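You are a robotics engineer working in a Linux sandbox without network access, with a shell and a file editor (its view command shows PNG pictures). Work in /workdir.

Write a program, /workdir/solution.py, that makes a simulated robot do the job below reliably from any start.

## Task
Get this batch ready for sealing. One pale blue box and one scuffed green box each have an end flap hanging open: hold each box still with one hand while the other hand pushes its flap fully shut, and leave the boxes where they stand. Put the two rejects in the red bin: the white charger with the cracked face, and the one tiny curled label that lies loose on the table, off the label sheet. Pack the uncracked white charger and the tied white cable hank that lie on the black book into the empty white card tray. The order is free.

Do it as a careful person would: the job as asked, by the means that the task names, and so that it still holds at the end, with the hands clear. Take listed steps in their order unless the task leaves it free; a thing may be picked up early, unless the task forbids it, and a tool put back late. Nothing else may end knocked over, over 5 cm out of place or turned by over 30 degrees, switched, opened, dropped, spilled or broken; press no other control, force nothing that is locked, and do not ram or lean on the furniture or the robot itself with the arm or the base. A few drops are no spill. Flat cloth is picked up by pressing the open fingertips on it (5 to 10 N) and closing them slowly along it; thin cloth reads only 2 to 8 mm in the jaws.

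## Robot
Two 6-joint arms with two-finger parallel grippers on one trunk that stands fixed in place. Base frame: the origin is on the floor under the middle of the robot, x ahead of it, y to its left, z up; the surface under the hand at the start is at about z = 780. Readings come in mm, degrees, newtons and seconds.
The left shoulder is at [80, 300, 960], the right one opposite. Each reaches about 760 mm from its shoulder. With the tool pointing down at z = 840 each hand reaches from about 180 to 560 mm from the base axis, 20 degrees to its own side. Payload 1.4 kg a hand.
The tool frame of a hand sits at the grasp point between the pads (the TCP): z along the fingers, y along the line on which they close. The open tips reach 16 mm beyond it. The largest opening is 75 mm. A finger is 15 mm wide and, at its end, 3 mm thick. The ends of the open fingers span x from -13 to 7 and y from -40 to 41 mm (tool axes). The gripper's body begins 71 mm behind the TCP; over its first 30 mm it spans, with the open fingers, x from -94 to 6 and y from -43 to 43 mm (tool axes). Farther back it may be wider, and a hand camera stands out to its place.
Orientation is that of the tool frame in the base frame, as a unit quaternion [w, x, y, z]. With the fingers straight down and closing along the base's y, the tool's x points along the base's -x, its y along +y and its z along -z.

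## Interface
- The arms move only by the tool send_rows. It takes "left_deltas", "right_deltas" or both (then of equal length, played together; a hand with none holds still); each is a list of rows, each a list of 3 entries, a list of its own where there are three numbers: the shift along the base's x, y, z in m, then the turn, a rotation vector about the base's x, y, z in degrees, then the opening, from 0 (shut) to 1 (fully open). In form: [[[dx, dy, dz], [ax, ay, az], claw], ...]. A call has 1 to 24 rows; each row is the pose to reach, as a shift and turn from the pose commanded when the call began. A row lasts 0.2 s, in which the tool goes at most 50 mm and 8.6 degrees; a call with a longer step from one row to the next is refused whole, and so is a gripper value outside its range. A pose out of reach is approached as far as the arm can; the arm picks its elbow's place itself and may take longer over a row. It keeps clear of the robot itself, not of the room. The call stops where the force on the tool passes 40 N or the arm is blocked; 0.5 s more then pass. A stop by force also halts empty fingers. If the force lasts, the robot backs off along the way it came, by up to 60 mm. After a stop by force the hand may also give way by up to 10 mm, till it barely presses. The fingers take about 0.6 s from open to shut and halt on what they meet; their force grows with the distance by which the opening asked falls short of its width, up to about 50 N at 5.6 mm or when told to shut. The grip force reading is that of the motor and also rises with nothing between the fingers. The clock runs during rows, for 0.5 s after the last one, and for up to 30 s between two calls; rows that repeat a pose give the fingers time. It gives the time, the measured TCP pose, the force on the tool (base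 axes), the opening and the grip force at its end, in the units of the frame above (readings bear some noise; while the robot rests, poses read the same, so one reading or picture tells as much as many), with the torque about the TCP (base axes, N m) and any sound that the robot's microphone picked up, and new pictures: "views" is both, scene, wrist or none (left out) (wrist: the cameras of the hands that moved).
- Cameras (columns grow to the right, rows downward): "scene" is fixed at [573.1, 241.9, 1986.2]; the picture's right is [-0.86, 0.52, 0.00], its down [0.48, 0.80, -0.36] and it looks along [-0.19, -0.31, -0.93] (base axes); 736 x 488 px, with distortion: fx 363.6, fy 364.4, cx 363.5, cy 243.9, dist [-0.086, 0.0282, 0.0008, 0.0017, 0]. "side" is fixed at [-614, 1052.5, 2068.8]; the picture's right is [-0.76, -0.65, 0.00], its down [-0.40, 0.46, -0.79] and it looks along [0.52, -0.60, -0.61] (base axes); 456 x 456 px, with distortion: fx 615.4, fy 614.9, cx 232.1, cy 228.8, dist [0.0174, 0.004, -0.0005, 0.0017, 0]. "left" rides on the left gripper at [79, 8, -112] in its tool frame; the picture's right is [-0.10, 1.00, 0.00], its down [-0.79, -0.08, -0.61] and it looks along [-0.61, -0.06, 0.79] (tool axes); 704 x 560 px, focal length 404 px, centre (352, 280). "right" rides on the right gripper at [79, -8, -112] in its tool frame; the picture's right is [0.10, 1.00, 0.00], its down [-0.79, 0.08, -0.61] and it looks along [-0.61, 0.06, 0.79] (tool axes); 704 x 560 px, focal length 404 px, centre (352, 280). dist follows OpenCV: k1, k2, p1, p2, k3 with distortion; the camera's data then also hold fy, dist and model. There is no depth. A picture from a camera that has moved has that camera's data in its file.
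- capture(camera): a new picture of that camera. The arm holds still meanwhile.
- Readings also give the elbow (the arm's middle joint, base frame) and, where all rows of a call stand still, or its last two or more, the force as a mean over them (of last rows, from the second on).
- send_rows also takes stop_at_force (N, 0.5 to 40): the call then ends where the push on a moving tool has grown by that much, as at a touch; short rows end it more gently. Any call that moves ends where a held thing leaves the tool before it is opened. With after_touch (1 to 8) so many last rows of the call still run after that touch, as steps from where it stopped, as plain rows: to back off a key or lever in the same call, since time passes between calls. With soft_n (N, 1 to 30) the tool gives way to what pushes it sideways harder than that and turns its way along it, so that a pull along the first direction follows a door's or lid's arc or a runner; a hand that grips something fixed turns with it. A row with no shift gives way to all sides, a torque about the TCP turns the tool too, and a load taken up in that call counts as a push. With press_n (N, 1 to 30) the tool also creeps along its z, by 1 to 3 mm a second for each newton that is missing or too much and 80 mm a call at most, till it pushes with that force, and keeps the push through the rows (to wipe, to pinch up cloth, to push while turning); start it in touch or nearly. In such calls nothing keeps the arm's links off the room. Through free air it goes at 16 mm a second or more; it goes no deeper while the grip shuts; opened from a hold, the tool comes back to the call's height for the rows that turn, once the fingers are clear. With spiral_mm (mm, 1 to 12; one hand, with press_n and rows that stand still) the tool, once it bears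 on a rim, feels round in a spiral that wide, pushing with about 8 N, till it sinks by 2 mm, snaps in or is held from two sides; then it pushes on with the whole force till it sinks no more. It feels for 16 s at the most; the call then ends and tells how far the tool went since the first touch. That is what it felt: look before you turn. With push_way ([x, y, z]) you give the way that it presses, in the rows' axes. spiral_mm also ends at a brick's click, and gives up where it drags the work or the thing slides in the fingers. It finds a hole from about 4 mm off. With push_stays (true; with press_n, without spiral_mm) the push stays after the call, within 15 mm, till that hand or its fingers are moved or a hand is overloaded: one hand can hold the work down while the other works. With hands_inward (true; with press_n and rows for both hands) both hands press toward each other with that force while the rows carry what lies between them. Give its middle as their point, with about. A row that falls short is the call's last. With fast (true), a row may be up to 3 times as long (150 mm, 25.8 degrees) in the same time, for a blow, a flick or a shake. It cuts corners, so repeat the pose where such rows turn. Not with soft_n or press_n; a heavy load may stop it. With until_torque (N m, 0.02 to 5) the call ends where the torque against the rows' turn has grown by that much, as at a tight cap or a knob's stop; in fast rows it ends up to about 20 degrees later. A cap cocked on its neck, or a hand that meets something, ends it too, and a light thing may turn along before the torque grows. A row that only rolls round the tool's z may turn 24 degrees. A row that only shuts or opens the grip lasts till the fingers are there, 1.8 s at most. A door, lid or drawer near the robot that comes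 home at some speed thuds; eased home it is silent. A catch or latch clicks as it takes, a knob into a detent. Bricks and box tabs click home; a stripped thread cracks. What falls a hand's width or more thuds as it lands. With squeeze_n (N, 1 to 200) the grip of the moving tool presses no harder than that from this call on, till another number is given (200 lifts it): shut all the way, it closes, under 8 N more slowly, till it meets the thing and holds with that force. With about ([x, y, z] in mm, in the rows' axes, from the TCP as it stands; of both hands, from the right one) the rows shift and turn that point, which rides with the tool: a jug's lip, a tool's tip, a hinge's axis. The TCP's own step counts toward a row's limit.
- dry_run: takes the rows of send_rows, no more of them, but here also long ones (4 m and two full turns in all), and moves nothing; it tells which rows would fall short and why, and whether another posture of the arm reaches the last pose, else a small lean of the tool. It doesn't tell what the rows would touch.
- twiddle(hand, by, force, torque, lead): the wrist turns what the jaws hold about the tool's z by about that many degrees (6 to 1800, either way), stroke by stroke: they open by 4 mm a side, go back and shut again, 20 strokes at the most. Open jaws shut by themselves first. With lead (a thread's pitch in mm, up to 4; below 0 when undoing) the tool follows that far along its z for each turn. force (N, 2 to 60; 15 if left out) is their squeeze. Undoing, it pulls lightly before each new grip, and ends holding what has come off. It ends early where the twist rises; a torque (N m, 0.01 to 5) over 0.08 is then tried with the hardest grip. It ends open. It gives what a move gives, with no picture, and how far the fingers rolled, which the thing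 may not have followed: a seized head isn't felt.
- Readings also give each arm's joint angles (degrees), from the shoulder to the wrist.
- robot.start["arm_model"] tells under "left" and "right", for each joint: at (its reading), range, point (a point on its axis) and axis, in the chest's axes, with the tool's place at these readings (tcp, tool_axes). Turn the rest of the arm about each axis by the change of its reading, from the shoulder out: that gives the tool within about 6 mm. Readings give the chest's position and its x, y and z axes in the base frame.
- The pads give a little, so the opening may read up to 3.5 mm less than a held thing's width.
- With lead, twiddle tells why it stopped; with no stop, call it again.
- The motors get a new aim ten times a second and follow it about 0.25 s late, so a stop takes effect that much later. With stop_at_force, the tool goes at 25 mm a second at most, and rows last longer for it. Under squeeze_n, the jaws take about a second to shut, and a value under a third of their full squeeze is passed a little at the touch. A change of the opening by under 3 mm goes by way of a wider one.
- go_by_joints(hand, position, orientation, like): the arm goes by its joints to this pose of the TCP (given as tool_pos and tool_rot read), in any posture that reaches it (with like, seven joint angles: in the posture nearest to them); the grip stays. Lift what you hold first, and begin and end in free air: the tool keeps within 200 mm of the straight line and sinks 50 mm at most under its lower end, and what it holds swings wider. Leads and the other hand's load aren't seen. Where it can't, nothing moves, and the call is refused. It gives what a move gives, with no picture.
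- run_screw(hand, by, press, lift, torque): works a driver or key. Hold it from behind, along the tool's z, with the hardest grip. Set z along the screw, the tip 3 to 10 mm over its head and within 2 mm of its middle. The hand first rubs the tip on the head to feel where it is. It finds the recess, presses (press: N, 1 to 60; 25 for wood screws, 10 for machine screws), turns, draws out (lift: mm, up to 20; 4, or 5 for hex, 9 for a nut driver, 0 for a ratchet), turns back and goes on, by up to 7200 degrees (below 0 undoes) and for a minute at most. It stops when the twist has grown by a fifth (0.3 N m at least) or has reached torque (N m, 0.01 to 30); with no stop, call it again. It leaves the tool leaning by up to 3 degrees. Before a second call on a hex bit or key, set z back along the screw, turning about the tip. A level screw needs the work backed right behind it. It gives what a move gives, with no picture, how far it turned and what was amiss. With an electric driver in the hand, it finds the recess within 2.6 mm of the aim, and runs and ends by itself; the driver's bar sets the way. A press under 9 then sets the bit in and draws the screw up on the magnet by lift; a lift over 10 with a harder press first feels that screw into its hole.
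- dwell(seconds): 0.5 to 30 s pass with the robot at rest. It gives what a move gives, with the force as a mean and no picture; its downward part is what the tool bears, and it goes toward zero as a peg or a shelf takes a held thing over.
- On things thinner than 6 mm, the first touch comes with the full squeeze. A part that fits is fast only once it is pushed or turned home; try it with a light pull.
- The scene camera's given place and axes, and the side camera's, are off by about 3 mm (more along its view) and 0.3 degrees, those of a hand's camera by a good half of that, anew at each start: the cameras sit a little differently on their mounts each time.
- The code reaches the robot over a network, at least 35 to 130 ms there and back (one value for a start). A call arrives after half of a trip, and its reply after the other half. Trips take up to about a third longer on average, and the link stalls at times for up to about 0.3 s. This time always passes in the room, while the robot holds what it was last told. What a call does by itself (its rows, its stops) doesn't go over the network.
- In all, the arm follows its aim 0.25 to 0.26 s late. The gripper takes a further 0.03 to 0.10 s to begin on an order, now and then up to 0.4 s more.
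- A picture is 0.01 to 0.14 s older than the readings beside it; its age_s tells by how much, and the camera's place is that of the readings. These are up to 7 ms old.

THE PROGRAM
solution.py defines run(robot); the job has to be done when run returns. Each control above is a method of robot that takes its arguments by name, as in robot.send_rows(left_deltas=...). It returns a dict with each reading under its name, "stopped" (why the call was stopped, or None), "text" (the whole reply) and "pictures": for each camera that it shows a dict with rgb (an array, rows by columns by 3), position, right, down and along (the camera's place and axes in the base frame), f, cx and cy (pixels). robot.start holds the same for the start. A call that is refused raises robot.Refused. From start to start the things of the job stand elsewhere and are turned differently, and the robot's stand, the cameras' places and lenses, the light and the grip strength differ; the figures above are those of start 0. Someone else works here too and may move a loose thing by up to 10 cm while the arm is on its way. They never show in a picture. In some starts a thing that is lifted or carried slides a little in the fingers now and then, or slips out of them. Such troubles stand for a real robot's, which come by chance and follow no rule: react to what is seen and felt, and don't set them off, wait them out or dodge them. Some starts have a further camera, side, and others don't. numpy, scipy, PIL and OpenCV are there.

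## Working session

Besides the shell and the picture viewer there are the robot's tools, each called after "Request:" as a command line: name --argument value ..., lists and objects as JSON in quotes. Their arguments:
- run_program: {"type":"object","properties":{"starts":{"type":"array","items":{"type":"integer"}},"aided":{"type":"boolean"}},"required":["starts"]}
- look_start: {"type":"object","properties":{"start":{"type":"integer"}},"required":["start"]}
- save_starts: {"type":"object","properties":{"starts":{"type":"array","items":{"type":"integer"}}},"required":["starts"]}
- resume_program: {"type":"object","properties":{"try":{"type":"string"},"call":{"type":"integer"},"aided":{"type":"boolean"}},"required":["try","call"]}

Start 0 reads:
clock: 0.0
left_tool_pos: [396.6, 302.5, 886.4]
left_tool_rot: [-0.001, 0.0, 1.0, 0.003]
left_ft_force: [-1.0, 0.3, 0.0]
left_torque: [0.02, -0.01, 0.01]
left_width: 75.0
left_grasp_force: 0.0
left_joint angles: [-0.2, 26.7, 0.0, 93.1, 60.3, 90.3, -0.2]
left_elbow: [199.0, 301.0, 1196.1]
right_tool_pos: [398.6, -302.2, 884.7]
right_tool_rot: [0.003, 0.001, 1.0, -0.002]
right_ft_force: [-0.3, 0.3, 0.9]
right_torque: [0.03, 0.02, 0.02]
right_width: 75.0
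right_grasp_force: 0.1
right_joint angles: [-0.3, 26.8, 0.0, 93.2, 59.7, 90.2, -0.2]
right_elbow: [199.0, -301.0, 1195.9]
chest position: [-0.0, -0.0, 960.1]
chest axes: [[1.0, 0.0, 0.0], [0.0, 1.0, 0.0], [0.0, 0.0, 1.0]]
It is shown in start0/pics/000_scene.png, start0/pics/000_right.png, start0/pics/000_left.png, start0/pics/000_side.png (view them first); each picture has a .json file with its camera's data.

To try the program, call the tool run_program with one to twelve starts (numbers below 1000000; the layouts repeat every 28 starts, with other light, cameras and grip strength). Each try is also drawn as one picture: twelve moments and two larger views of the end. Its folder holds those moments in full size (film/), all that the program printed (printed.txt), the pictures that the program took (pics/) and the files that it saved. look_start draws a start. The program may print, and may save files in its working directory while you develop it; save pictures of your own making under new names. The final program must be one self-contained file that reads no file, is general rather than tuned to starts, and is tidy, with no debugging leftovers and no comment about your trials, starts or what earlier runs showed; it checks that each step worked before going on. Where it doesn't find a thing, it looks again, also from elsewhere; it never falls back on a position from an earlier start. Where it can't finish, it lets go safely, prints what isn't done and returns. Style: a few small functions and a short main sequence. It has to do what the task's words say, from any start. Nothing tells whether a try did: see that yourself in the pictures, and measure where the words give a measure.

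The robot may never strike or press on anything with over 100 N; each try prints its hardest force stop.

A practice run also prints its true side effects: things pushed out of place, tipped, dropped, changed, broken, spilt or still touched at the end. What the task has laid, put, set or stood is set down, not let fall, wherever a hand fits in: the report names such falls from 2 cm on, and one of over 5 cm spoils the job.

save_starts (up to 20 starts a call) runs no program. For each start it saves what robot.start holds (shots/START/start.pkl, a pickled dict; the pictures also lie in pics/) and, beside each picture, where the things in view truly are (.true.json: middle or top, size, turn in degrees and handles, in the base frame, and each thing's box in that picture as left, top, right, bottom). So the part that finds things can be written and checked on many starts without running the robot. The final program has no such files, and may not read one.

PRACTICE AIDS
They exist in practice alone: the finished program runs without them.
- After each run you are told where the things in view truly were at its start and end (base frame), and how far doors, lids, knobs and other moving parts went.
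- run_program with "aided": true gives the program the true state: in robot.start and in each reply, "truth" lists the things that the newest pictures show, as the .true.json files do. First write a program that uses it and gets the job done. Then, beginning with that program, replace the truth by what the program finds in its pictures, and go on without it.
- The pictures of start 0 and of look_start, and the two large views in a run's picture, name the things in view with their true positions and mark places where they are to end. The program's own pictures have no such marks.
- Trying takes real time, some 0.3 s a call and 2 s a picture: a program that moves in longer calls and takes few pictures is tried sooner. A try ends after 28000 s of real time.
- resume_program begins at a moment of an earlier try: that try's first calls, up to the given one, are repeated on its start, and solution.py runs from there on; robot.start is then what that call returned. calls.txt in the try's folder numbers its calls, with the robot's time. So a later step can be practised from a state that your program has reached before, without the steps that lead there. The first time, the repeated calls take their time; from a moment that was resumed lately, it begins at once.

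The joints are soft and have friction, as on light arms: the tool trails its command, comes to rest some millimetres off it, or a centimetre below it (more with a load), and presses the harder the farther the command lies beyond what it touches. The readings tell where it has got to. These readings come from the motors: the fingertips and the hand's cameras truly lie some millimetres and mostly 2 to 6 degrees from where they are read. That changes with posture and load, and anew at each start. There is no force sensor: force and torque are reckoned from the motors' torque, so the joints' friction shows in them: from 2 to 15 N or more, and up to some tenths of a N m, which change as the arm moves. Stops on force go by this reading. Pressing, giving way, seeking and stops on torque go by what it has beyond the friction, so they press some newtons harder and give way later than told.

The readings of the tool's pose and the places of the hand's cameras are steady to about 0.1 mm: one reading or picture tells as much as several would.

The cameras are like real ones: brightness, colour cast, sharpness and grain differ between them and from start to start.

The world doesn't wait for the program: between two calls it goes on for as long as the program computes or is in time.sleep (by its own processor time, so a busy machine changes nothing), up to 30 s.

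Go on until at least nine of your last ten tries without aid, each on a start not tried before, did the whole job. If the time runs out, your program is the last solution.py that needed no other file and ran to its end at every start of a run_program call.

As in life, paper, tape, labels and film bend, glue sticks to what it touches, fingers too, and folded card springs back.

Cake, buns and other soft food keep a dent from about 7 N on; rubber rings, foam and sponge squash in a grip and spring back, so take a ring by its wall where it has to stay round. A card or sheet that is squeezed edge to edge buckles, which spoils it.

```bash
cd /workdir; ls -laR . | head -50; nproc; free -g; python3 -c "import cv2, scipy, numpy; print(cv2.__version__, scipy.__version__, numpy.__version__)"; cat start0/pics/*.json
```

```text
.:
total 16
drwxr-xr-x  4 agent agent 4096 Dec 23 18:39 .
drwxr-xr-x 22 root  root  4096 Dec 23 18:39 ..
drwxr-xr-x  2 agent agent 4096 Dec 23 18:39 pics
drwxr-xr-x  3 agent agent 4096 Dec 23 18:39 start0

./pics:
total 8
drwxr-xr-x 2 agent agent 4096 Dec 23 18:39 .
drwxr-xr-x 4 agent agent 4096 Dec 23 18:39 ..

./start0:
total 12
drwxr-xr-x 3 agent agent 4096 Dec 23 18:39 .
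drwxr-xr-x 4 agent agent 4096 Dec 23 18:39 ..
drwxr-xr-x 2 agent agent 4096 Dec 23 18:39 pics

./start0/pics:
total 1812
drwxr-xr-x 2 agent agent   4096 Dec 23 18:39 .
drwxr-xr-x 3 agent agent   4096 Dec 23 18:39 ..
-rw-r--r-- 1 agent agent    196 Jan  1  1970 000_left.json
-rw-r--r-- 1 agent agent 487582 Jan  1  1970 000_left.png
-rw-r--r-- 1 agent agent    195 Jan  1  1970 000_right.json
-rw-r--r-- 1 agent agent 507072 Jan  1  1970 000_right.png
-rw-r--r-- 1 agent agent    272 Jan  1  1970 000_scene.json
-rw-r--r-- 1 agent agent 506549 Jan  1  1970 000_scene.png
-rw-r--r-- 1 agent agent    275 Jan  1  1970 000_side.json
-rw-r--r-- 1 agent agent 319636 Jan  1  1970 000_side.png
2
               total        used        free      shared  buff/cache   available
Mem:               3           0           3           0           0           3
Swap:              0           0           0
4.12.0 1.16.1 2.3.5
{"position": [317.3, 309.4, 998.9], "right": [0.0979, 0.9951, 0.0061], "down": [0.7883, -0.0813, 0.6099], "along": [0.6075, -0.0548, -0.7924], "f": 403.7, "cx": 352.0, "cy": 280.0, "age_s": 0.034}{"position": [319.3, -309.3, 996.6], "right": [-0.0962, 0.9953, -0.0023], "down": [0.7843, 0.0772, 0.6156], "along": [0.613, 0.0575, -0.788], "f": 403.7, "cx": 352.0, "cy": 280.0, "age_s": 0.034}{"position": [573.1, 241.9, 1986.2], "right": [-0.8556, 0.5176, 0.0], "down": [0.483, 0.7984, -0.3595], "along": [-0.1861, -0.3076, -0.9331], "f": 363.6, "cx": 363.5, "cy": 243.9, "fy": 364.4, "dist": [-0.086, 0.0282, 0.0008, 0.0017, 0], "model": "radial", "age_s": 0.022}{"position": [-614.0, 1052.5, 2068.8], "right": [-0.7565, -0.654, 0.0], "down": [-0.4012, 0.4641, -0.7897], "along": [0.5165, -0.5974, -0.6135], "f": 615.4, "cx": 232.1, "cy": 228.8, "fy": 614.9, "dist": [0.0174, 0.004, -0.0005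, 0.0017, 0], "model": "radial", "age_s": 0.049}
```

View /workdir/start0/pics/000_scene.png

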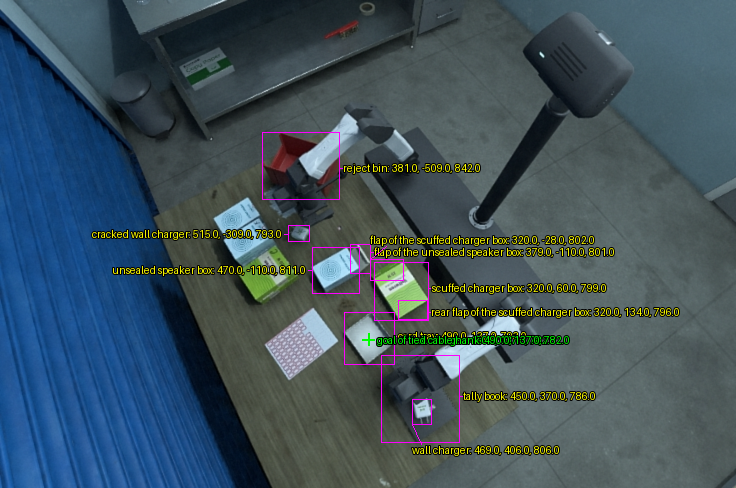

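View /workdir/start0/pics/000_right.png

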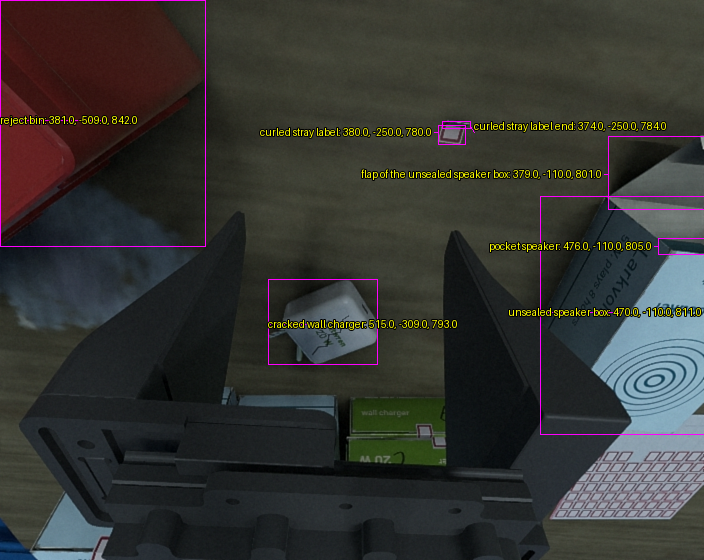

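View /workdir/start0/pics/000_left.png

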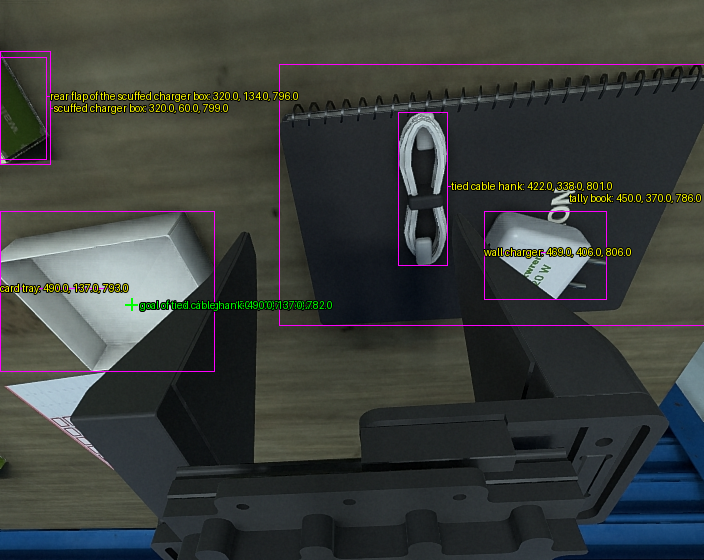

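View /workdir/start0/pics/000_side.png

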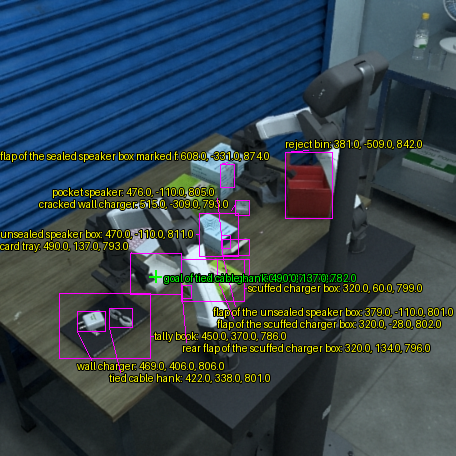

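Request:
save_starts --starts '[0,1,2,3,4,5,6,7,8,9,10,11,12,13,14,15,16,17,18,19]'

```text
shots/0: start.pkl, pics/000_scene.true.json, pics/000_right.true.json, pics/000_left.true.json, pics/000_side.true.json
shots/1: start.pkl, pics/000_scene.true.json, pics/000_right.true.json, pics/000_left.true.json, pics/000_side.true.json
shots/2: start.pkl, pics/000_scene.true.json, pics/000_right.true.json, pics/000_left.true.json, pics/000_side.true.json
shots/3: start.pkl, pics/000_scene.true.json, pics/000_right.true.json, pics/000_left.true.json, pics/000_side.true.json
shots/4: start.pkl, pics/000_scene.true.json, pics/000_right.true.json, pics/000_left.true.json, pics/000_side.true.json
shots/5: start.pkl, pics/000_scene.true.json, pics/000_right.true.json, pics/000_left.true.json, pics/000_side.true.json
shots/6: start.pkl, pics/000_scene.true.json, pics/000_right.true.json, pics/000_left.true.json, pics/000_side.true.json
shots/7: start.pkl, pics/000_scene.true.json, pics/000_right.true.json, pics/000_left.true.json, pics/000_side.true.json
shots/8: start.pkl, pics/000_scene.true.json, pics/000_right.true.json, pics/000_left.true.json, pics/000_side.true.json
shots/9: start.pkl, pics/000_scene.true.json, pics/000_right.true.json, pics/000_left.true.json, pics/000_side.true.json
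shots/10: start.pkl, pics/000_scene.true.json, pics/000_right.true.json, pics/000_left.true.json, pics/000_side.true.json
shots/11: start.pkl, pics/000_scene.true.json, pics/000_right.true.json, pics/000_left.true.json, pics/000_side.true.json
shots/12: start.pkl, pics/000_scene.true.json, pics/000_right.true.json, pics/000_left.true.json, pics/000_side.true.json
shots/13: start.pkl, pics/000_scene.true.json, pics/000_right.true.json, pics/000_left.true.json, pics/000_side.true.json
shots/14: start.pkl, pics/000_scene.true.json, pics/000_right.true.json, pics/000_left.true.json, pics/000_side.true.json
shots/15: start.pkl, pics/000_scene.true.json, pics/000_right.true.json, pics/000_left.true.json, pics/000_side.true.json
shots/16: start.pkl, pics/000_scene.true.json, pics/000_right.true.json, pics/000_left.true.json, pics/000_side.true.json
start 17: the simulator could not run this start; take another
shots/18: start.pkl, pics/000_scene.true.json, pics/000_right.true.json, pics/000_left.true.json, pics/000_side.true.json
shots/19: start.pkl, pics/000_scene.true.json, pics/000_right.true.json, pics/000_left.true.json, pics/000_side.true.json
```

Request:
save_starts --starts '[20,21,22,23,24,25,26,27,28,29,30,31,32,33,34,35,36,37,38,39]'

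```text
shots/20: start.pkl, pics/000_scene.true.json, pics/000_right.true.json, pics/000_left.true.json, pics/000_side.true.json
shots/21: start.pkl, pics/000_scene.true.json, pics/000_right.true.json, pics/000_left.true.json, pics/000_side.true.json
shots/22: start.pkl, pics/000_scene.true.json, pics/000_right.true.json, pics/000_left.true.json, pics/000_side.true.json
shots/23: start.pkl, pics/000_scene.true.json, pics/000_right.true.json, pics/000_left.true.json, pics/000_side.true.json
shots/24: start.pkl, pics/000_scene.true.json, pics/000_right.true.json, pics/000_left.true.json, pics/000_side.true.json
shots/25: start.pkl, pics/000_scene.true.json, pics/000_right.true.json, pics/000_left.true.json, pics/000_side.true.json
shots/26: start.pkl, pics/000_scene.true.json, pics/000_right.true.json, pics/000_left.true.json, pics/000_side.true.json
shots/27: start.pkl, pics/000_scene.true.json, pics/000_right.true.json, pics/000_left.true.json, pics/000_side.true.json
shots/28: start.pkl, pics/000_scene.true.json, pics/000_right.true.json, pics/000_left.true.json, pics/000_side.true.json
shots/29: start.pkl, pics/000_scene.true.json, pics/000_right.true.json, pics/000_left.true.json, pics/000_side.true.json
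shots/30: start.pkl, pics/000_scene.true.json, pics/000_right.true.json, pics/000_left.true.json, pics/000_side.true.json
shots/31: start.pkl, pics/000_scene.true.json, pics/000_right.true.json, pics/000_left.true.json, pics/000_side.true.json
shots/32: start.pkl, pics/000_scene.true.json, pics/000_right.true.json, pics/000_left.true.json, pics/000_side.true.json
shots/33: start.pkl, pics/000_scene.true.json, pics/000_right.true.json, pics/000_left.true.json, pics/000_side.true.json
shots/34: start.pkl, pics/000_scene.true.json, pics/000_right.true.json, pics/000_left.true.json, pics/000_side.true.json
shots/35: start.pkl, pics/000_scene.true.json, pics/000_right.true.json, pics/000_left.true.json, pics/000_side.true.json
shots/36: start.pkl, pics/000_scene.true.json, pics/000_right.true.json, pics/000_left.true.json, pics/000_side.true.json
shots/37: start.pkl, pics/000_scene.true.json, pics/000_right.true.json, pics/000_left.true.json, pics/000_side.true.json
shots/38: start.pkl, pics/000_scene.true.json, pics/000_right.true.json, pics/000_left.true.json, pics/000_side.true.json
shots/39: start.pkl, pics/000_scene.true.json, pics/000_right.true.json, pics/000_left.true.json, pics/000_side.true.json
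```

```bash
cd /workdir; ls shots/0 shots/0/pics; for c in scene right left side; do cat shots/0/pics/000_$c.true.json; echo; done; python3 -c "
import pickle
d=pickle.load(open('shots/0/start.pkl','rb'))
for k,v in d.items():
    if k=='pictures':
        for c,p in v.items(): print(c,{a:(b if a!='rgb' else b.shape) for a,b in p.items()})
    else: print(k,v)
"; pip list 2>/dev/null
```

```text
shots/0:
pics
start.pkl

shots/0/pics:
000_left.json
000_left.png
000_left.true.json
000_right.json
000_right.png
000_right.true.json
000_scene.json
000_scene.png
000_scene.true.json
000_side.json
000_side.png
000_side.true.json
{"time_s": 0.0, "things": [{"name": "unsealed speaker box", "centre": [470.0, -110.0, 811.0], "size": [83.0, 133.0, 61.0], "yaw": -90.0, "tilt": 0, "foot_top_z": [780.0, 841.0], "box": [312, 247, 359, 293]}, {"name": "flap of the unsealed speaker box", "centre": [379.0, -110.0, 801.0], "handles": [[358.0, -110.0, 816.0]], "moves": "turns", "axis": [0.0, -1.0, 0.0], "pivot": [404.0, -110.0, 780.0], "now": 51.4, "shut_open": [0.0, 70.0], "box": [350, 244, 370, 273]}, {"name": "scuffed charger box", "centre": [320.0, 60.0, 799.0], "size": [117.0, 151.0, 37.0], "yaw": 0.0, "tilt": 0, "foot_top_z": [780.0, 817.0], "box": [374, 262, 428, 320]}, {"name": "flap of the scuffed charger box", "centre": [320.0, -28.0, 802.0], "handles": [[320.0, -39.0, 794.0]], "moves": "turns", "axis": [-1.0, 0.0, 0.0], "pivot": [320.0, -15.0, 815.0], "now": 47.6, "shut_open": [0.0, 70.0], "box": [370, 259, 403, 280]}, {"name": "cracked wall charger", "centre": [515.0, -309.0, 793.0], "size": [46.0, 70.0, 26.0], "yaw": 35.0, "tilt": 0, "foot_top_z": [780.0, 806.0], "box": [288, 225, 309, 241]}, {"name": "curled stray label", "centre": [380.0, -250.0, 780.0], "size": [12.0, 9.0, 0.0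], "yaw": -90.0, "tilt": 0, "foot_top_z": [780.0, 780.0]}, {"name": "wall charger", "centre": [469.0, 406.0, 806.0], "size": [46.0, 70.0, 26.0], "yaw": 160.0, "tilt": 0, "foot_top_z": [793.0, 819.0], "box": [412, 399, 431, 424]}, {"name": "card tray inside", "top": [490.0, 137.0, 782.0], "size": [104.0, 118.0], "yaw": -175.0}, {"name": "tied cable hank", "centre": [422.0, 338.0, 801.0], "size": [26.0, 88.0, 16.0], "yaw": -87.0, "tilt": 0, "foot_top_z": [793.0, 809.0]}, {"name": "curled stray label end", "centre": [374.0, -250.0, 784.0], "moves": "turns", "axis": [0.0, -1.0, 0.0], "pivot": [376.0, -250.0, 780.0], "now": -64.0, "shut_open": [0.0, 90.0]}, {"name": "tally book", "centre": [450.0, 370.0, 786.0], "size": [155.0, 210.0, 13.0], "yaw": 0.0, "tilt": 0, "foot_top_z": [780.0, 793.0], "box": [381, 355, 459, 442]}, {"name": "rear flap of the scuffed charger box", "centre": [320.0, 134.0, 796.0], "handles": [[320.0, 136.0, 783.0]], "moves": "turns", "axis": [1.0, 0.0, 0.0], "pivot": [320.0, 135.0, 815.0], "now": 0.0, "shut_open": [0.0, 70.0], "box": [398, 300, 427, 319]}, {"name": "flap of the sealed speaker box marked f", "centre": [608.0, -331.0, 874.0], "handles": [[607.0, -331.0, 900.0]], "moves": "turns", "axis": [0.08, -1.0, 0.0], "pivot": [607.0, -331.0, 842.0], "now": -0.0, "shut_open": [0.0, 70.0]}, {"name": "reject bin", "centre": [381.0, -509.0, 842.0], "size": [150.0, 235.0, 125.0], "yaw": 39.0, "tilt": 0, "foot_top_z": [780.0, 905.0], "handles": [[452.0, -598.0, 845.0]], "box": [262, 132, 339, 199]}, {"name": "card tray", "centre": [490.0, 137.0, 793.0], "size": [109.0, 122.0, 27.0], "yaw": -175.0, "tilt": 0, "foot_top_z": [780.0, 807.0], "box": [344, 312, 394, 364]}, {"name": "pocket speaker", "centre": [476.0, -110.0, 805.0], "size": [68.0, 108.0, 46.0],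 "yaw": -90.0, "tilt": 0, "foot_top_z": [782.0, 828.0]}]}
{"time_s": 0.0, "things": [{"name": "unsealed speaker box", "centre": [470.0, -110.0, 811.0], "size": [83.0, 133.0, 61.0], "yaw": -90.0, "tilt": 0, "foot_top_z": [780.0, 841.0], "box": [540, 196, 704, 434]}, {"name": "flap of the unsealed speaker box", "centre": [379.0, -110.0, 801.0], "handles": [[358.0, -110.0, 816.0]], "moves": "turns", "axis": [0.0, -1.0, 0.0], "pivot": [404.0, -110.0, 780.0], "now": 51.4, "shut_open": [0.0, 70.0], "box": [608, 136, 704, 209]}, {"name": "scuffed charger box", "centre": [320.0, 60.0, 799.0], "size": [117.0, 151.0, 37.0], "yaw": 0.0, "tilt": 0, "foot_top_z": [780.0, 817.0]}, {"name": "flap of the scuffed charger box", "centre": [320.0, -28.0, 802.0], "handles": [[320.0, -39.0, 794.0]], "moves": "turns", "axis": [-1.0, 0.0, 0.0], "pivot": [320.0, -15.0, 815.0], "now": 47.6, "shut_open": [0.0, 70.0]}, {"name": "cracked wall charger", "centre": [515.0, -309.0, 793.0], "size": [46.0, 70.0, 26.0], "yaw": 35.0, "tilt": 0, "foot_top_z": [780.0, 806.0], "box": [268, 279, 377, 364]}, {"name": "curled stray label", "centre": [380.0, -250.0, 780.0], "size": [12.0, 9.0, 0.0], "yaw": -90.0, "tilt": 0, "foot_top_z": [780.0, 780.0], "box": [438, 125, 465, 144]}, {"name": "wall charger", "centre": [469.0, 406.0, 806.0], "size": [46.0, 70.0, 26.0], "yaw": 160.0, "tilt": 0, "foot_top_z": [793.0, 819.0]}, {"name": "card tray inside", "top": [490.0, 137.0, 782.0], "size": [104.0, 118.0], "yaw": -175.0}, {"name": "tied cable hank", "centre": [422.0, 338.0, 801.0], "size": [26.0, 88.0, 16.0], "yaw": -87.0, "tilt": 0, "foot_top_z": [793.0, 809.0]}, {"name": "curled stray label end", "centre": [374.0, -250.0, 784.0], "moves": "turns", "axis": [0.0, -1.0, 0.0], "pivot": [376.0, -250.0, 780.0], "now": -64.0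, "shut_open": [0.0, 90.0], "box": [442, 121, 470, 128]}, {"name": "tally book", "centre": [450.0, 370.0, 786.0], "size": [155.0, 210.0, 13.0], "yaw": 0.0, "tilt": 0, "foot_top_z": [780.0, 793.0]}, {"name": "rear flap of the scuffed charger box", "centre": [320.0, 134.0, 796.0], "handles": [[320.0, 136.0, 783.0]], "moves": "turns", "axis": [1.0, 0.0, 0.0], "pivot": [320.0, 135.0, 815.0], "now": 0.0, "shut_open": [0.0, 70.0]}, {"name": "flap of the sealed speaker box marked f", "centre": [608.0, -331.0, 874.0], "handles": [[607.0, -331.0, 900.0]], "moves": "turns", "axis": [0.08, -1.0, 0.0], "pivot": [607.0, -331.0, 842.0], "now": -0.0, "shut_open": [0.0, 70.0]}, {"name": "reject bin", "centre": [381.0, -509.0, 842.0], "size": [150.0, 235.0, 125.0], "yaw": 39.0, "tilt": 0, "foot_top_z": [780.0, 905.0], "handles": [[452.0, -598.0, 845.0]], "box": [0, 0, 205, 246]}, {"name": "card tray", "centre": [490.0, 137.0, 793.0], "size": [109.0, 122.0, 27.0], "yaw": -175.0, "tilt": 0, "foot_top_z": [780.0, 807.0]}, {"name": "pocket speaker", "centre": [476.0, -110.0, 805.0], "size": [68.0, 108.0, 46.0], "yaw": -90.0, "tilt": 0, "foot_top_z": [782.0, 828.0], "box": [658, 238, 704, 254]}]}
{"time_s": 0.0, "things": [{"name": "unsealed speaker box", "centre": [470.0, -110.0, 811.0], "size": [83.0, 133.0, 61.0], "yaw": -90.0, "tilt": 0, "foot_top_z": [780.0, 841.0]}, {"name": "flap of the unsealed speaker box", "centre": [379.0, -110.0, 801.0], "handles": [[358.0, -110.0, 816.0]], "moves": "turns", "axis": [0.0, -1.0, 0.0], "pivot": [404.0, -110.0, 780.0], "now": 51.4, "shut_open": [0.0, 70.0]}, {"name": "scuffed charger box", "centre": [320.0, 60.0, 799.0], "size": [117.0, 151.0, 37.0], "yaw": 0.0, "tilt": 0, "foot_top_z": [780.0, 817.0], "box": [0, 51, 50, 164]}, {"name": "flap of the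 scuffed charger box", "centre": [320.0, -28.0, 802.0], "handles": [[320.0, -39.0, 794.0]], "moves": "turns", "axis": [-1.0, 0.0, 0.0], "pivot": [320.0, -15.0, 815.0], "now": 47.6, "shut_open": [0.0, 70.0]}, {"name": "cracked wall charger", "centre": [515.0, -309.0, 793.0], "size": [46.0, 70.0, 26.0], "yaw": 35.0, "tilt": 0, "foot_top_z": [780.0, 806.0]}, {"name": "curled stray label", "centre": [380.0, -250.0, 780.0], "size": [12.0, 9.0, 0.0], "yaw": -90.0, "tilt": 0, "foot_top_z": [780.0, 780.0]}, {"name": "wall charger", "centre": [469.0, 406.0, 806.0], "size": [46.0, 70.0, 26.0], "yaw": 160.0, "tilt": 0, "foot_top_z": [793.0, 819.0], "box": [484, 211, 606, 299]}, {"name": "card tray inside", "top": [490.0, 137.0, 782.0], "size": [104.0, 118.0], "yaw": -175.0}, {"name": "tied cable hank", "centre": [422.0, 338.0, 801.0], "size": [26.0, 88.0, 16.0], "yaw": -87.0, "tilt": 0, "foot_top_z": [793.0, 809.0], "box": [398, 112, 447, 265]}, {"name": "curled stray label end", "centre": [374.0, -250.0, 784.0], "moves": "turns", "axis": [0.0, -1.0, 0.0], "pivot": [376.0, -250.0, 780.0], "now": -64.0, "shut_open": [0.0, 90.0]}, {"name": "tally book", "centre": [450.0, 370.0, 786.0], "size": [155.0, 210.0, 13.0], "yaw": 0.0, "tilt": 0, "foot_top_z": [780.0, 793.0], "box": [279, 64, 704, 325]}, {"name": "rear flap of the scuffed charger box", "centre": [320.0, 134.0, 796.0], "handles": [[320.0, 136.0, 783.0]], "moves": "turns", "axis": [1.0, 0.0, 0.0], "pivot": [320.0, 135.0, 815.0], "now": 0.0, "shut_open": [0.0, 70.0], "box": [0, 57, 46, 159]}, {"name": "flap of the sealed speaker box marked f", "centre": [608.0, -331.0, 874.0], "handles": [[607.0, -331.0, 900.0]], "moves": "turns", "axis": [0.08, -1.0, 0.0], "pivot": [607.0, -331.0, 842.0], "now": -0.0, "shut_open": [0.0, 70.0]},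 {"name": "reject bin", "centre": [381.0, -509.0, 842.0], "size": [150.0, 235.0, 125.0], "yaw": 39.0, "tilt": 0, "foot_top_z": [780.0, 905.0], "handles": [[452.0, -598.0, 845.0]]}, {"name": "card tray", "centre": [490.0, 137.0, 793.0], "size": [109.0, 122.0, 27.0], "yaw": -175.0, "tilt": 0, "foot_top_z": [780.0, 807.0], "box": [0, 211, 214, 371]}, {"name": "pocket speaker", "centre": [476.0, -110.0, 805.0], "size": [68.0, 108.0, 46.0], "yaw": -90.0, "tilt": 0, "foot_top_z": [782.0, 828.0]}]}
{"time_s": 0.0, "things": [{"name": "unsealed speaker box", "centre": [470.0, -110.0, 811.0], "size": [83.0, 133.0, 61.0], "yaw": -90.0, "tilt": 0, "foot_top_z": [780.0, 841.0], "box": [199, 213, 238, 256]}, {"name": "flap of the unsealed speaker box", "centre": [379.0, -110.0, 801.0], "handles": [[358.0, -110.0, 816.0]], "moves": "turns", "axis": [0.0, -1.0, 0.0], "pivot": [404.0, -110.0, 780.0], "now": 51.4, "shut_open": [0.0, 70.0], "box": [222, 239, 249, 255]}, {"name": "scuffed charger box", "centre": [320.0, 60.0, 799.0], "size": [117.0, 151.0, 37.0], "yaw": 0.0, "tilt": 0, "foot_top_z": [780.0, 817.0], "box": [181, 259, 244, 301]}, {"name": "flap of the scuffed charger box", "centre": [320.0, -28.0, 802.0], "handles": [[320.0, -39.0, 794.0]], "moves": "turns", "axis": [-1.0, 0.0, 0.0], "pivot": [320.0, -15.0, 815.0], "now": 47.6, "shut_open": [0.0, 70.0], "box": [217, 259, 249, 279]}, {"name": "cracked wall charger", "centre": [515.0, -309.0, 793.0], "size": [46.0, 70.0, 26.0], "yaw": 35.0, "tilt": 0, "foot_top_z": [780.0, 806.0], "box": [235, 200, 249, 215]}, {"name": "curled stray label", "centre": [380.0, -250.0, 780.0], "size": [12.0, 9.0, 0.0], "yaw": -90.0, "tilt": 0, "foot_top_z": [780.0, 780.0]}, {"name": "wall charger", "centre": [469.0, 406.0, 806.0], "size": [46.0,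 70.0, 26.0], "yaw": 160.0, "tilt": 0, "foot_top_z": [793.0, 819.0], "box": [77, 311, 105, 331]}, {"name": "card tray inside", "top": [490.0, 137.0, 782.0], "size": [104.0, 118.0], "yaw": -175.0}, {"name": "tied cable hank", "centre": [422.0, 338.0, 801.0], "size": [26.0, 88.0, 16.0], "yaw": -87.0, "tilt": 0, "foot_top_z": [793.0, 809.0], "box": [109, 308, 132, 327]}, {"name": "curled stray label end", "centre": [374.0, -250.0, 784.0], "moves": "turns", "axis": [0.0, -1.0, 0.0], "pivot": [376.0, -250.0, 780.0], "now": -64.0, "shut_open": [0.0, 90.0]}, {"name": "tally book", "centre": [450.0, 370.0, 786.0], "size": [155.0, 210.0, 13.0], "yaw": 0.0, "tilt": 0, "foot_top_z": [780.0, 793.0], "box": [59, 293, 150, 358]}, {"name": "rear flap of the scuffed charger box", "centre": [320.0, 134.0, 796.0], "handles": [[320.0, 136.0, 783.0]], "moves": "turns", "axis": [1.0, 0.0, 0.0], "pivot": [320.0, 135.0, 815.0], "now": 0.0, "shut_open": [0.0, 70.0], "box": [182, 285, 191, 298]}, {"name": "flap of the sealed speaker box marked f", "centre": [608.0, -331.0, 874.0], "handles": [[607.0, -331.0, 900.0]], "moves": "turns", "axis": [0.08, -1.0, 0.0], "pivot": [607.0, -331.0, 842.0], "now": -0.0, "shut_open": [0.0, 70.0], "box": [220, 164, 234, 187]}, {"name": "reject bin", "centre": [381.0, -509.0, 842.0], "size": [150.0, 235.0, 125.0], "yaw": 39.0, "tilt": 0, "foot_top_z": [780.0, 905.0], "handles": [[452.0, -598.0, 845.0]], "box": [285, 152, 332, 218]}, {"name": "card tray", "centre": [490.0, 137.0, 793.0], "size": [109.0, 122.0, 27.0], "yaw": -175.0, "tilt": 0, "foot_top_z": [780.0, 807.0], "box": [130, 253, 181, 294]}, {"name": "pocket speaker", "centre": [476.0, -110.0, 805.0], "size": [68.0, 108.0, 46.0], "yaw": -90.0, "tilt": 0, "foot_top_z": [782.0, 828.0], "box": [221, 235, 230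, 248]}]}
stopped None
text clock: 0.0
left_tool_pos: [396.6, 302.5, 886.4]
left_tool_rot: [-0.001, 0.0, 1.0, 0.003]
left_ft_force: [-1.0, 0.3, 0.0]
left_torque: [0.02, -0.01, 0.01]
left_width: 75.0
left_grasp_force: 0.0
left_joint angles: [-0.2, 26.7, 0.0, 93.1, 60.3, 90.3, -0.2]
left_elbow: [199.0, 301.0, 1196.1]
right_tool_pos: [398.6, -302.2, 884.7]
right_tool_rot: [0.003, 0.001, 1.0, -0.002]
right_ft_force: [-0.3, 0.3, 0.9]
right_torque: [0.03, 0.02, 0.02]
right_width: 75.0
right_grasp_force: 0.1
right_joint angles: [-0.3, 26.8, 0.0, 93.2, 59.7, 90.2, -0.2]
right_elbow: [199.0, -301.0, 1195.9]
chest position: [-0.0, -0.0, 960.1]
chest axes: [[1.0, 0.0, 0.0], [0.0, 1.0, 0.0], [0.0, 0.0, 1.0]]
clock 0.0
left_tool_pos [396.6, 302.5, 886.4]
left_tool_rot [-0.001, 0.0, 1.0, 0.003]
left_ft_force [-1.0, 0.3, 0.0]
left_torque [0.02, -0.01, 0.01]
left_width 75.0
left_grasp_force 0.0
left_joint angles [-0.2, 26.7, 0.0, 93.1, 60.3, 90.3, -0.2]
left_elbow [199.0, 301.0, 1196.1]
right_tool_pos [398.6, -302.2, 884.7]
right_tool_rot [0.003, 0.001, 1.0, -0.002]
right_ft_force [-0.3, 0.3, 0.9]
right_torque [0.03, 0.02, 0.02]
right_width 75.0
right_grasp_force 0.1
right_joint angles [-0.3, 26.8, 0.0, 93.2, 59.7, 90.2, -0.2]
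right_elbow [199.0, -301.0, 1195.9]
chest position [-0.0, -0.0, 960.1]
chest axes [[1.0, 0.0, 0.0], [0.0, 1.0, 0.0], [0.0, 0.0, 1.0]]
scene {'position': array([ 573.1,  241.9, 1986.2]), 'right': array([-0.8556,  0.5176,  0.    ]), 'down': array([ 0.483 ,  0.7984, -0.3595]), 'along': array([-0.1861, -0.3076, -0.9331]), 'f': 363.6, 'cx': 363.5, 'cy': 243.9, 'fy': 364.4, 'dist': array([-0.086 ,  0.0282,  0.0008,  0.0017,  0.    ]), 'model': 'radial', 'age_s': 0.022, 'rgb': (488, 736, 3)}
right {'position': array([ 319.3, -309.3,  996.6]), 'right': array([-0.0962,  0.9953, -0.0023]), 'down': array([0.7843, 0.0772, 0.6156]), 'along': array([ 0.613 ,  0.0575, -0.788 ]), 'f': 403.7, 'cx': 352.0, 'cy': 280.0, 'age_s': 0.034, 'rgb': (560, 704, 3)}
left {'position': array([317.3, 309.4, 998.9]), 'right': array([0.0979, 0.9951, 0.0061]), 'down': array([ 0.7883, -0.0813,  0.6099]), 'along': array([ 0.6075, -0.0548, -0.7924]), 'f': 403.7, 'cx': 352.0, 'cy': 280.0, 'age_s': 0.034, 'rgb': (560, 704, 3)}
side {'position': array([-614. , 1052.5, 2068.8]), 'right': array([-0.7565, -0.654 ,  0.    ]), 'down': array([-0.4012,  0.4641, -0.7897]), 'along': array([ 0.5165, -0.5974, -0.6135]), 'f': 615.4, 'cx': 232.1, 'cy': 228.8, 'fy': 614.9, 'dist': array([ 0.0174,  0.004 , -0.0005,  0.0017,  0.    ]), 'model': 'radial', 'age_s': 0.049, 'rgb': (456, 456, 3)}
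arm_model {'left': {'at': [-0.23, 26.67, 0.0, 93.06, 60.34, 90.31, -0.22], 'range': [[-148.0, 173.0], [-88.0, 118.0], [0.0, 0.0], [2.0, 175.0], [-88.0, 88.0], [2.0, 178.0], [-118.0, 118.0]], 'point': [[60.0, 300.0, -40.9], [80.0, 300.1, 0.0], [80.0, 300.1, 0.0], [198.5, 300.5, 235.9], [441.0, 301.5, 166.5], [480.4, 301.7, 92.4], [440.9, 301.7, 57.2]], 'axis': [[0.0, 0.0, -1.0], [-0.004, 1.0, 0.0], [0.0, 0.0, 0.0], [-0.004, 1.0, 0.0], [-0.004, 1.0, 0.0], [1.0, 0.004, -0.0014], [0.0014, -0.0054, 1.0]], 'slides': [False, False, False, False, False, False, False], 'tcp': [396.7, 302.4, -73.7], 'tool_axes': [[-1.0, -0.0001, 0.0014], [-0.0001, 1.0, 0.0054], [-0.0014, 0.0054, -1.0]]}, 'right': {'at': [-0.28, 26.8, 0.0, 93.18, 59.74, 90.15, -0.21], 'range': [[-148.0, 173.0], [-88.0, 118.0], [0.0, 0.0], [2.0, 175.0], [-88.0, 88.0], [2.0, 178.0], [-118.0, 118.0]], 'point': [[60.0, -300.0, -40.9], [80.0, -300.1, 0.0], [80.0, -300.1, 0.0], [199.0, -300.7, 235.6], [441.2, -301.8, 165.2], [481.1, -302.1, 91.4], [441.8, -302.0, 55.9]], 'axis': [[0.0, 0.0, 1.0], [0.0049, 1.0, 0.0], [0.0, 0.0, 0.0], [0.0049, 1.0, 0.0], [0.0049, 1.0, 0.0], [-1.0, 0.0049, -0.005], [0.005, -0.0027, -1.0]], 'slides': [False, False, False, False, False, False, False], 'tcp': [398.4, -302.3, -75.3], 'tool_axes': [[-1.0, 0.0012, -0.005], [0.0012, 1.0, -0.0027], [0.005, -0.0027, -1.0]]}}
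```

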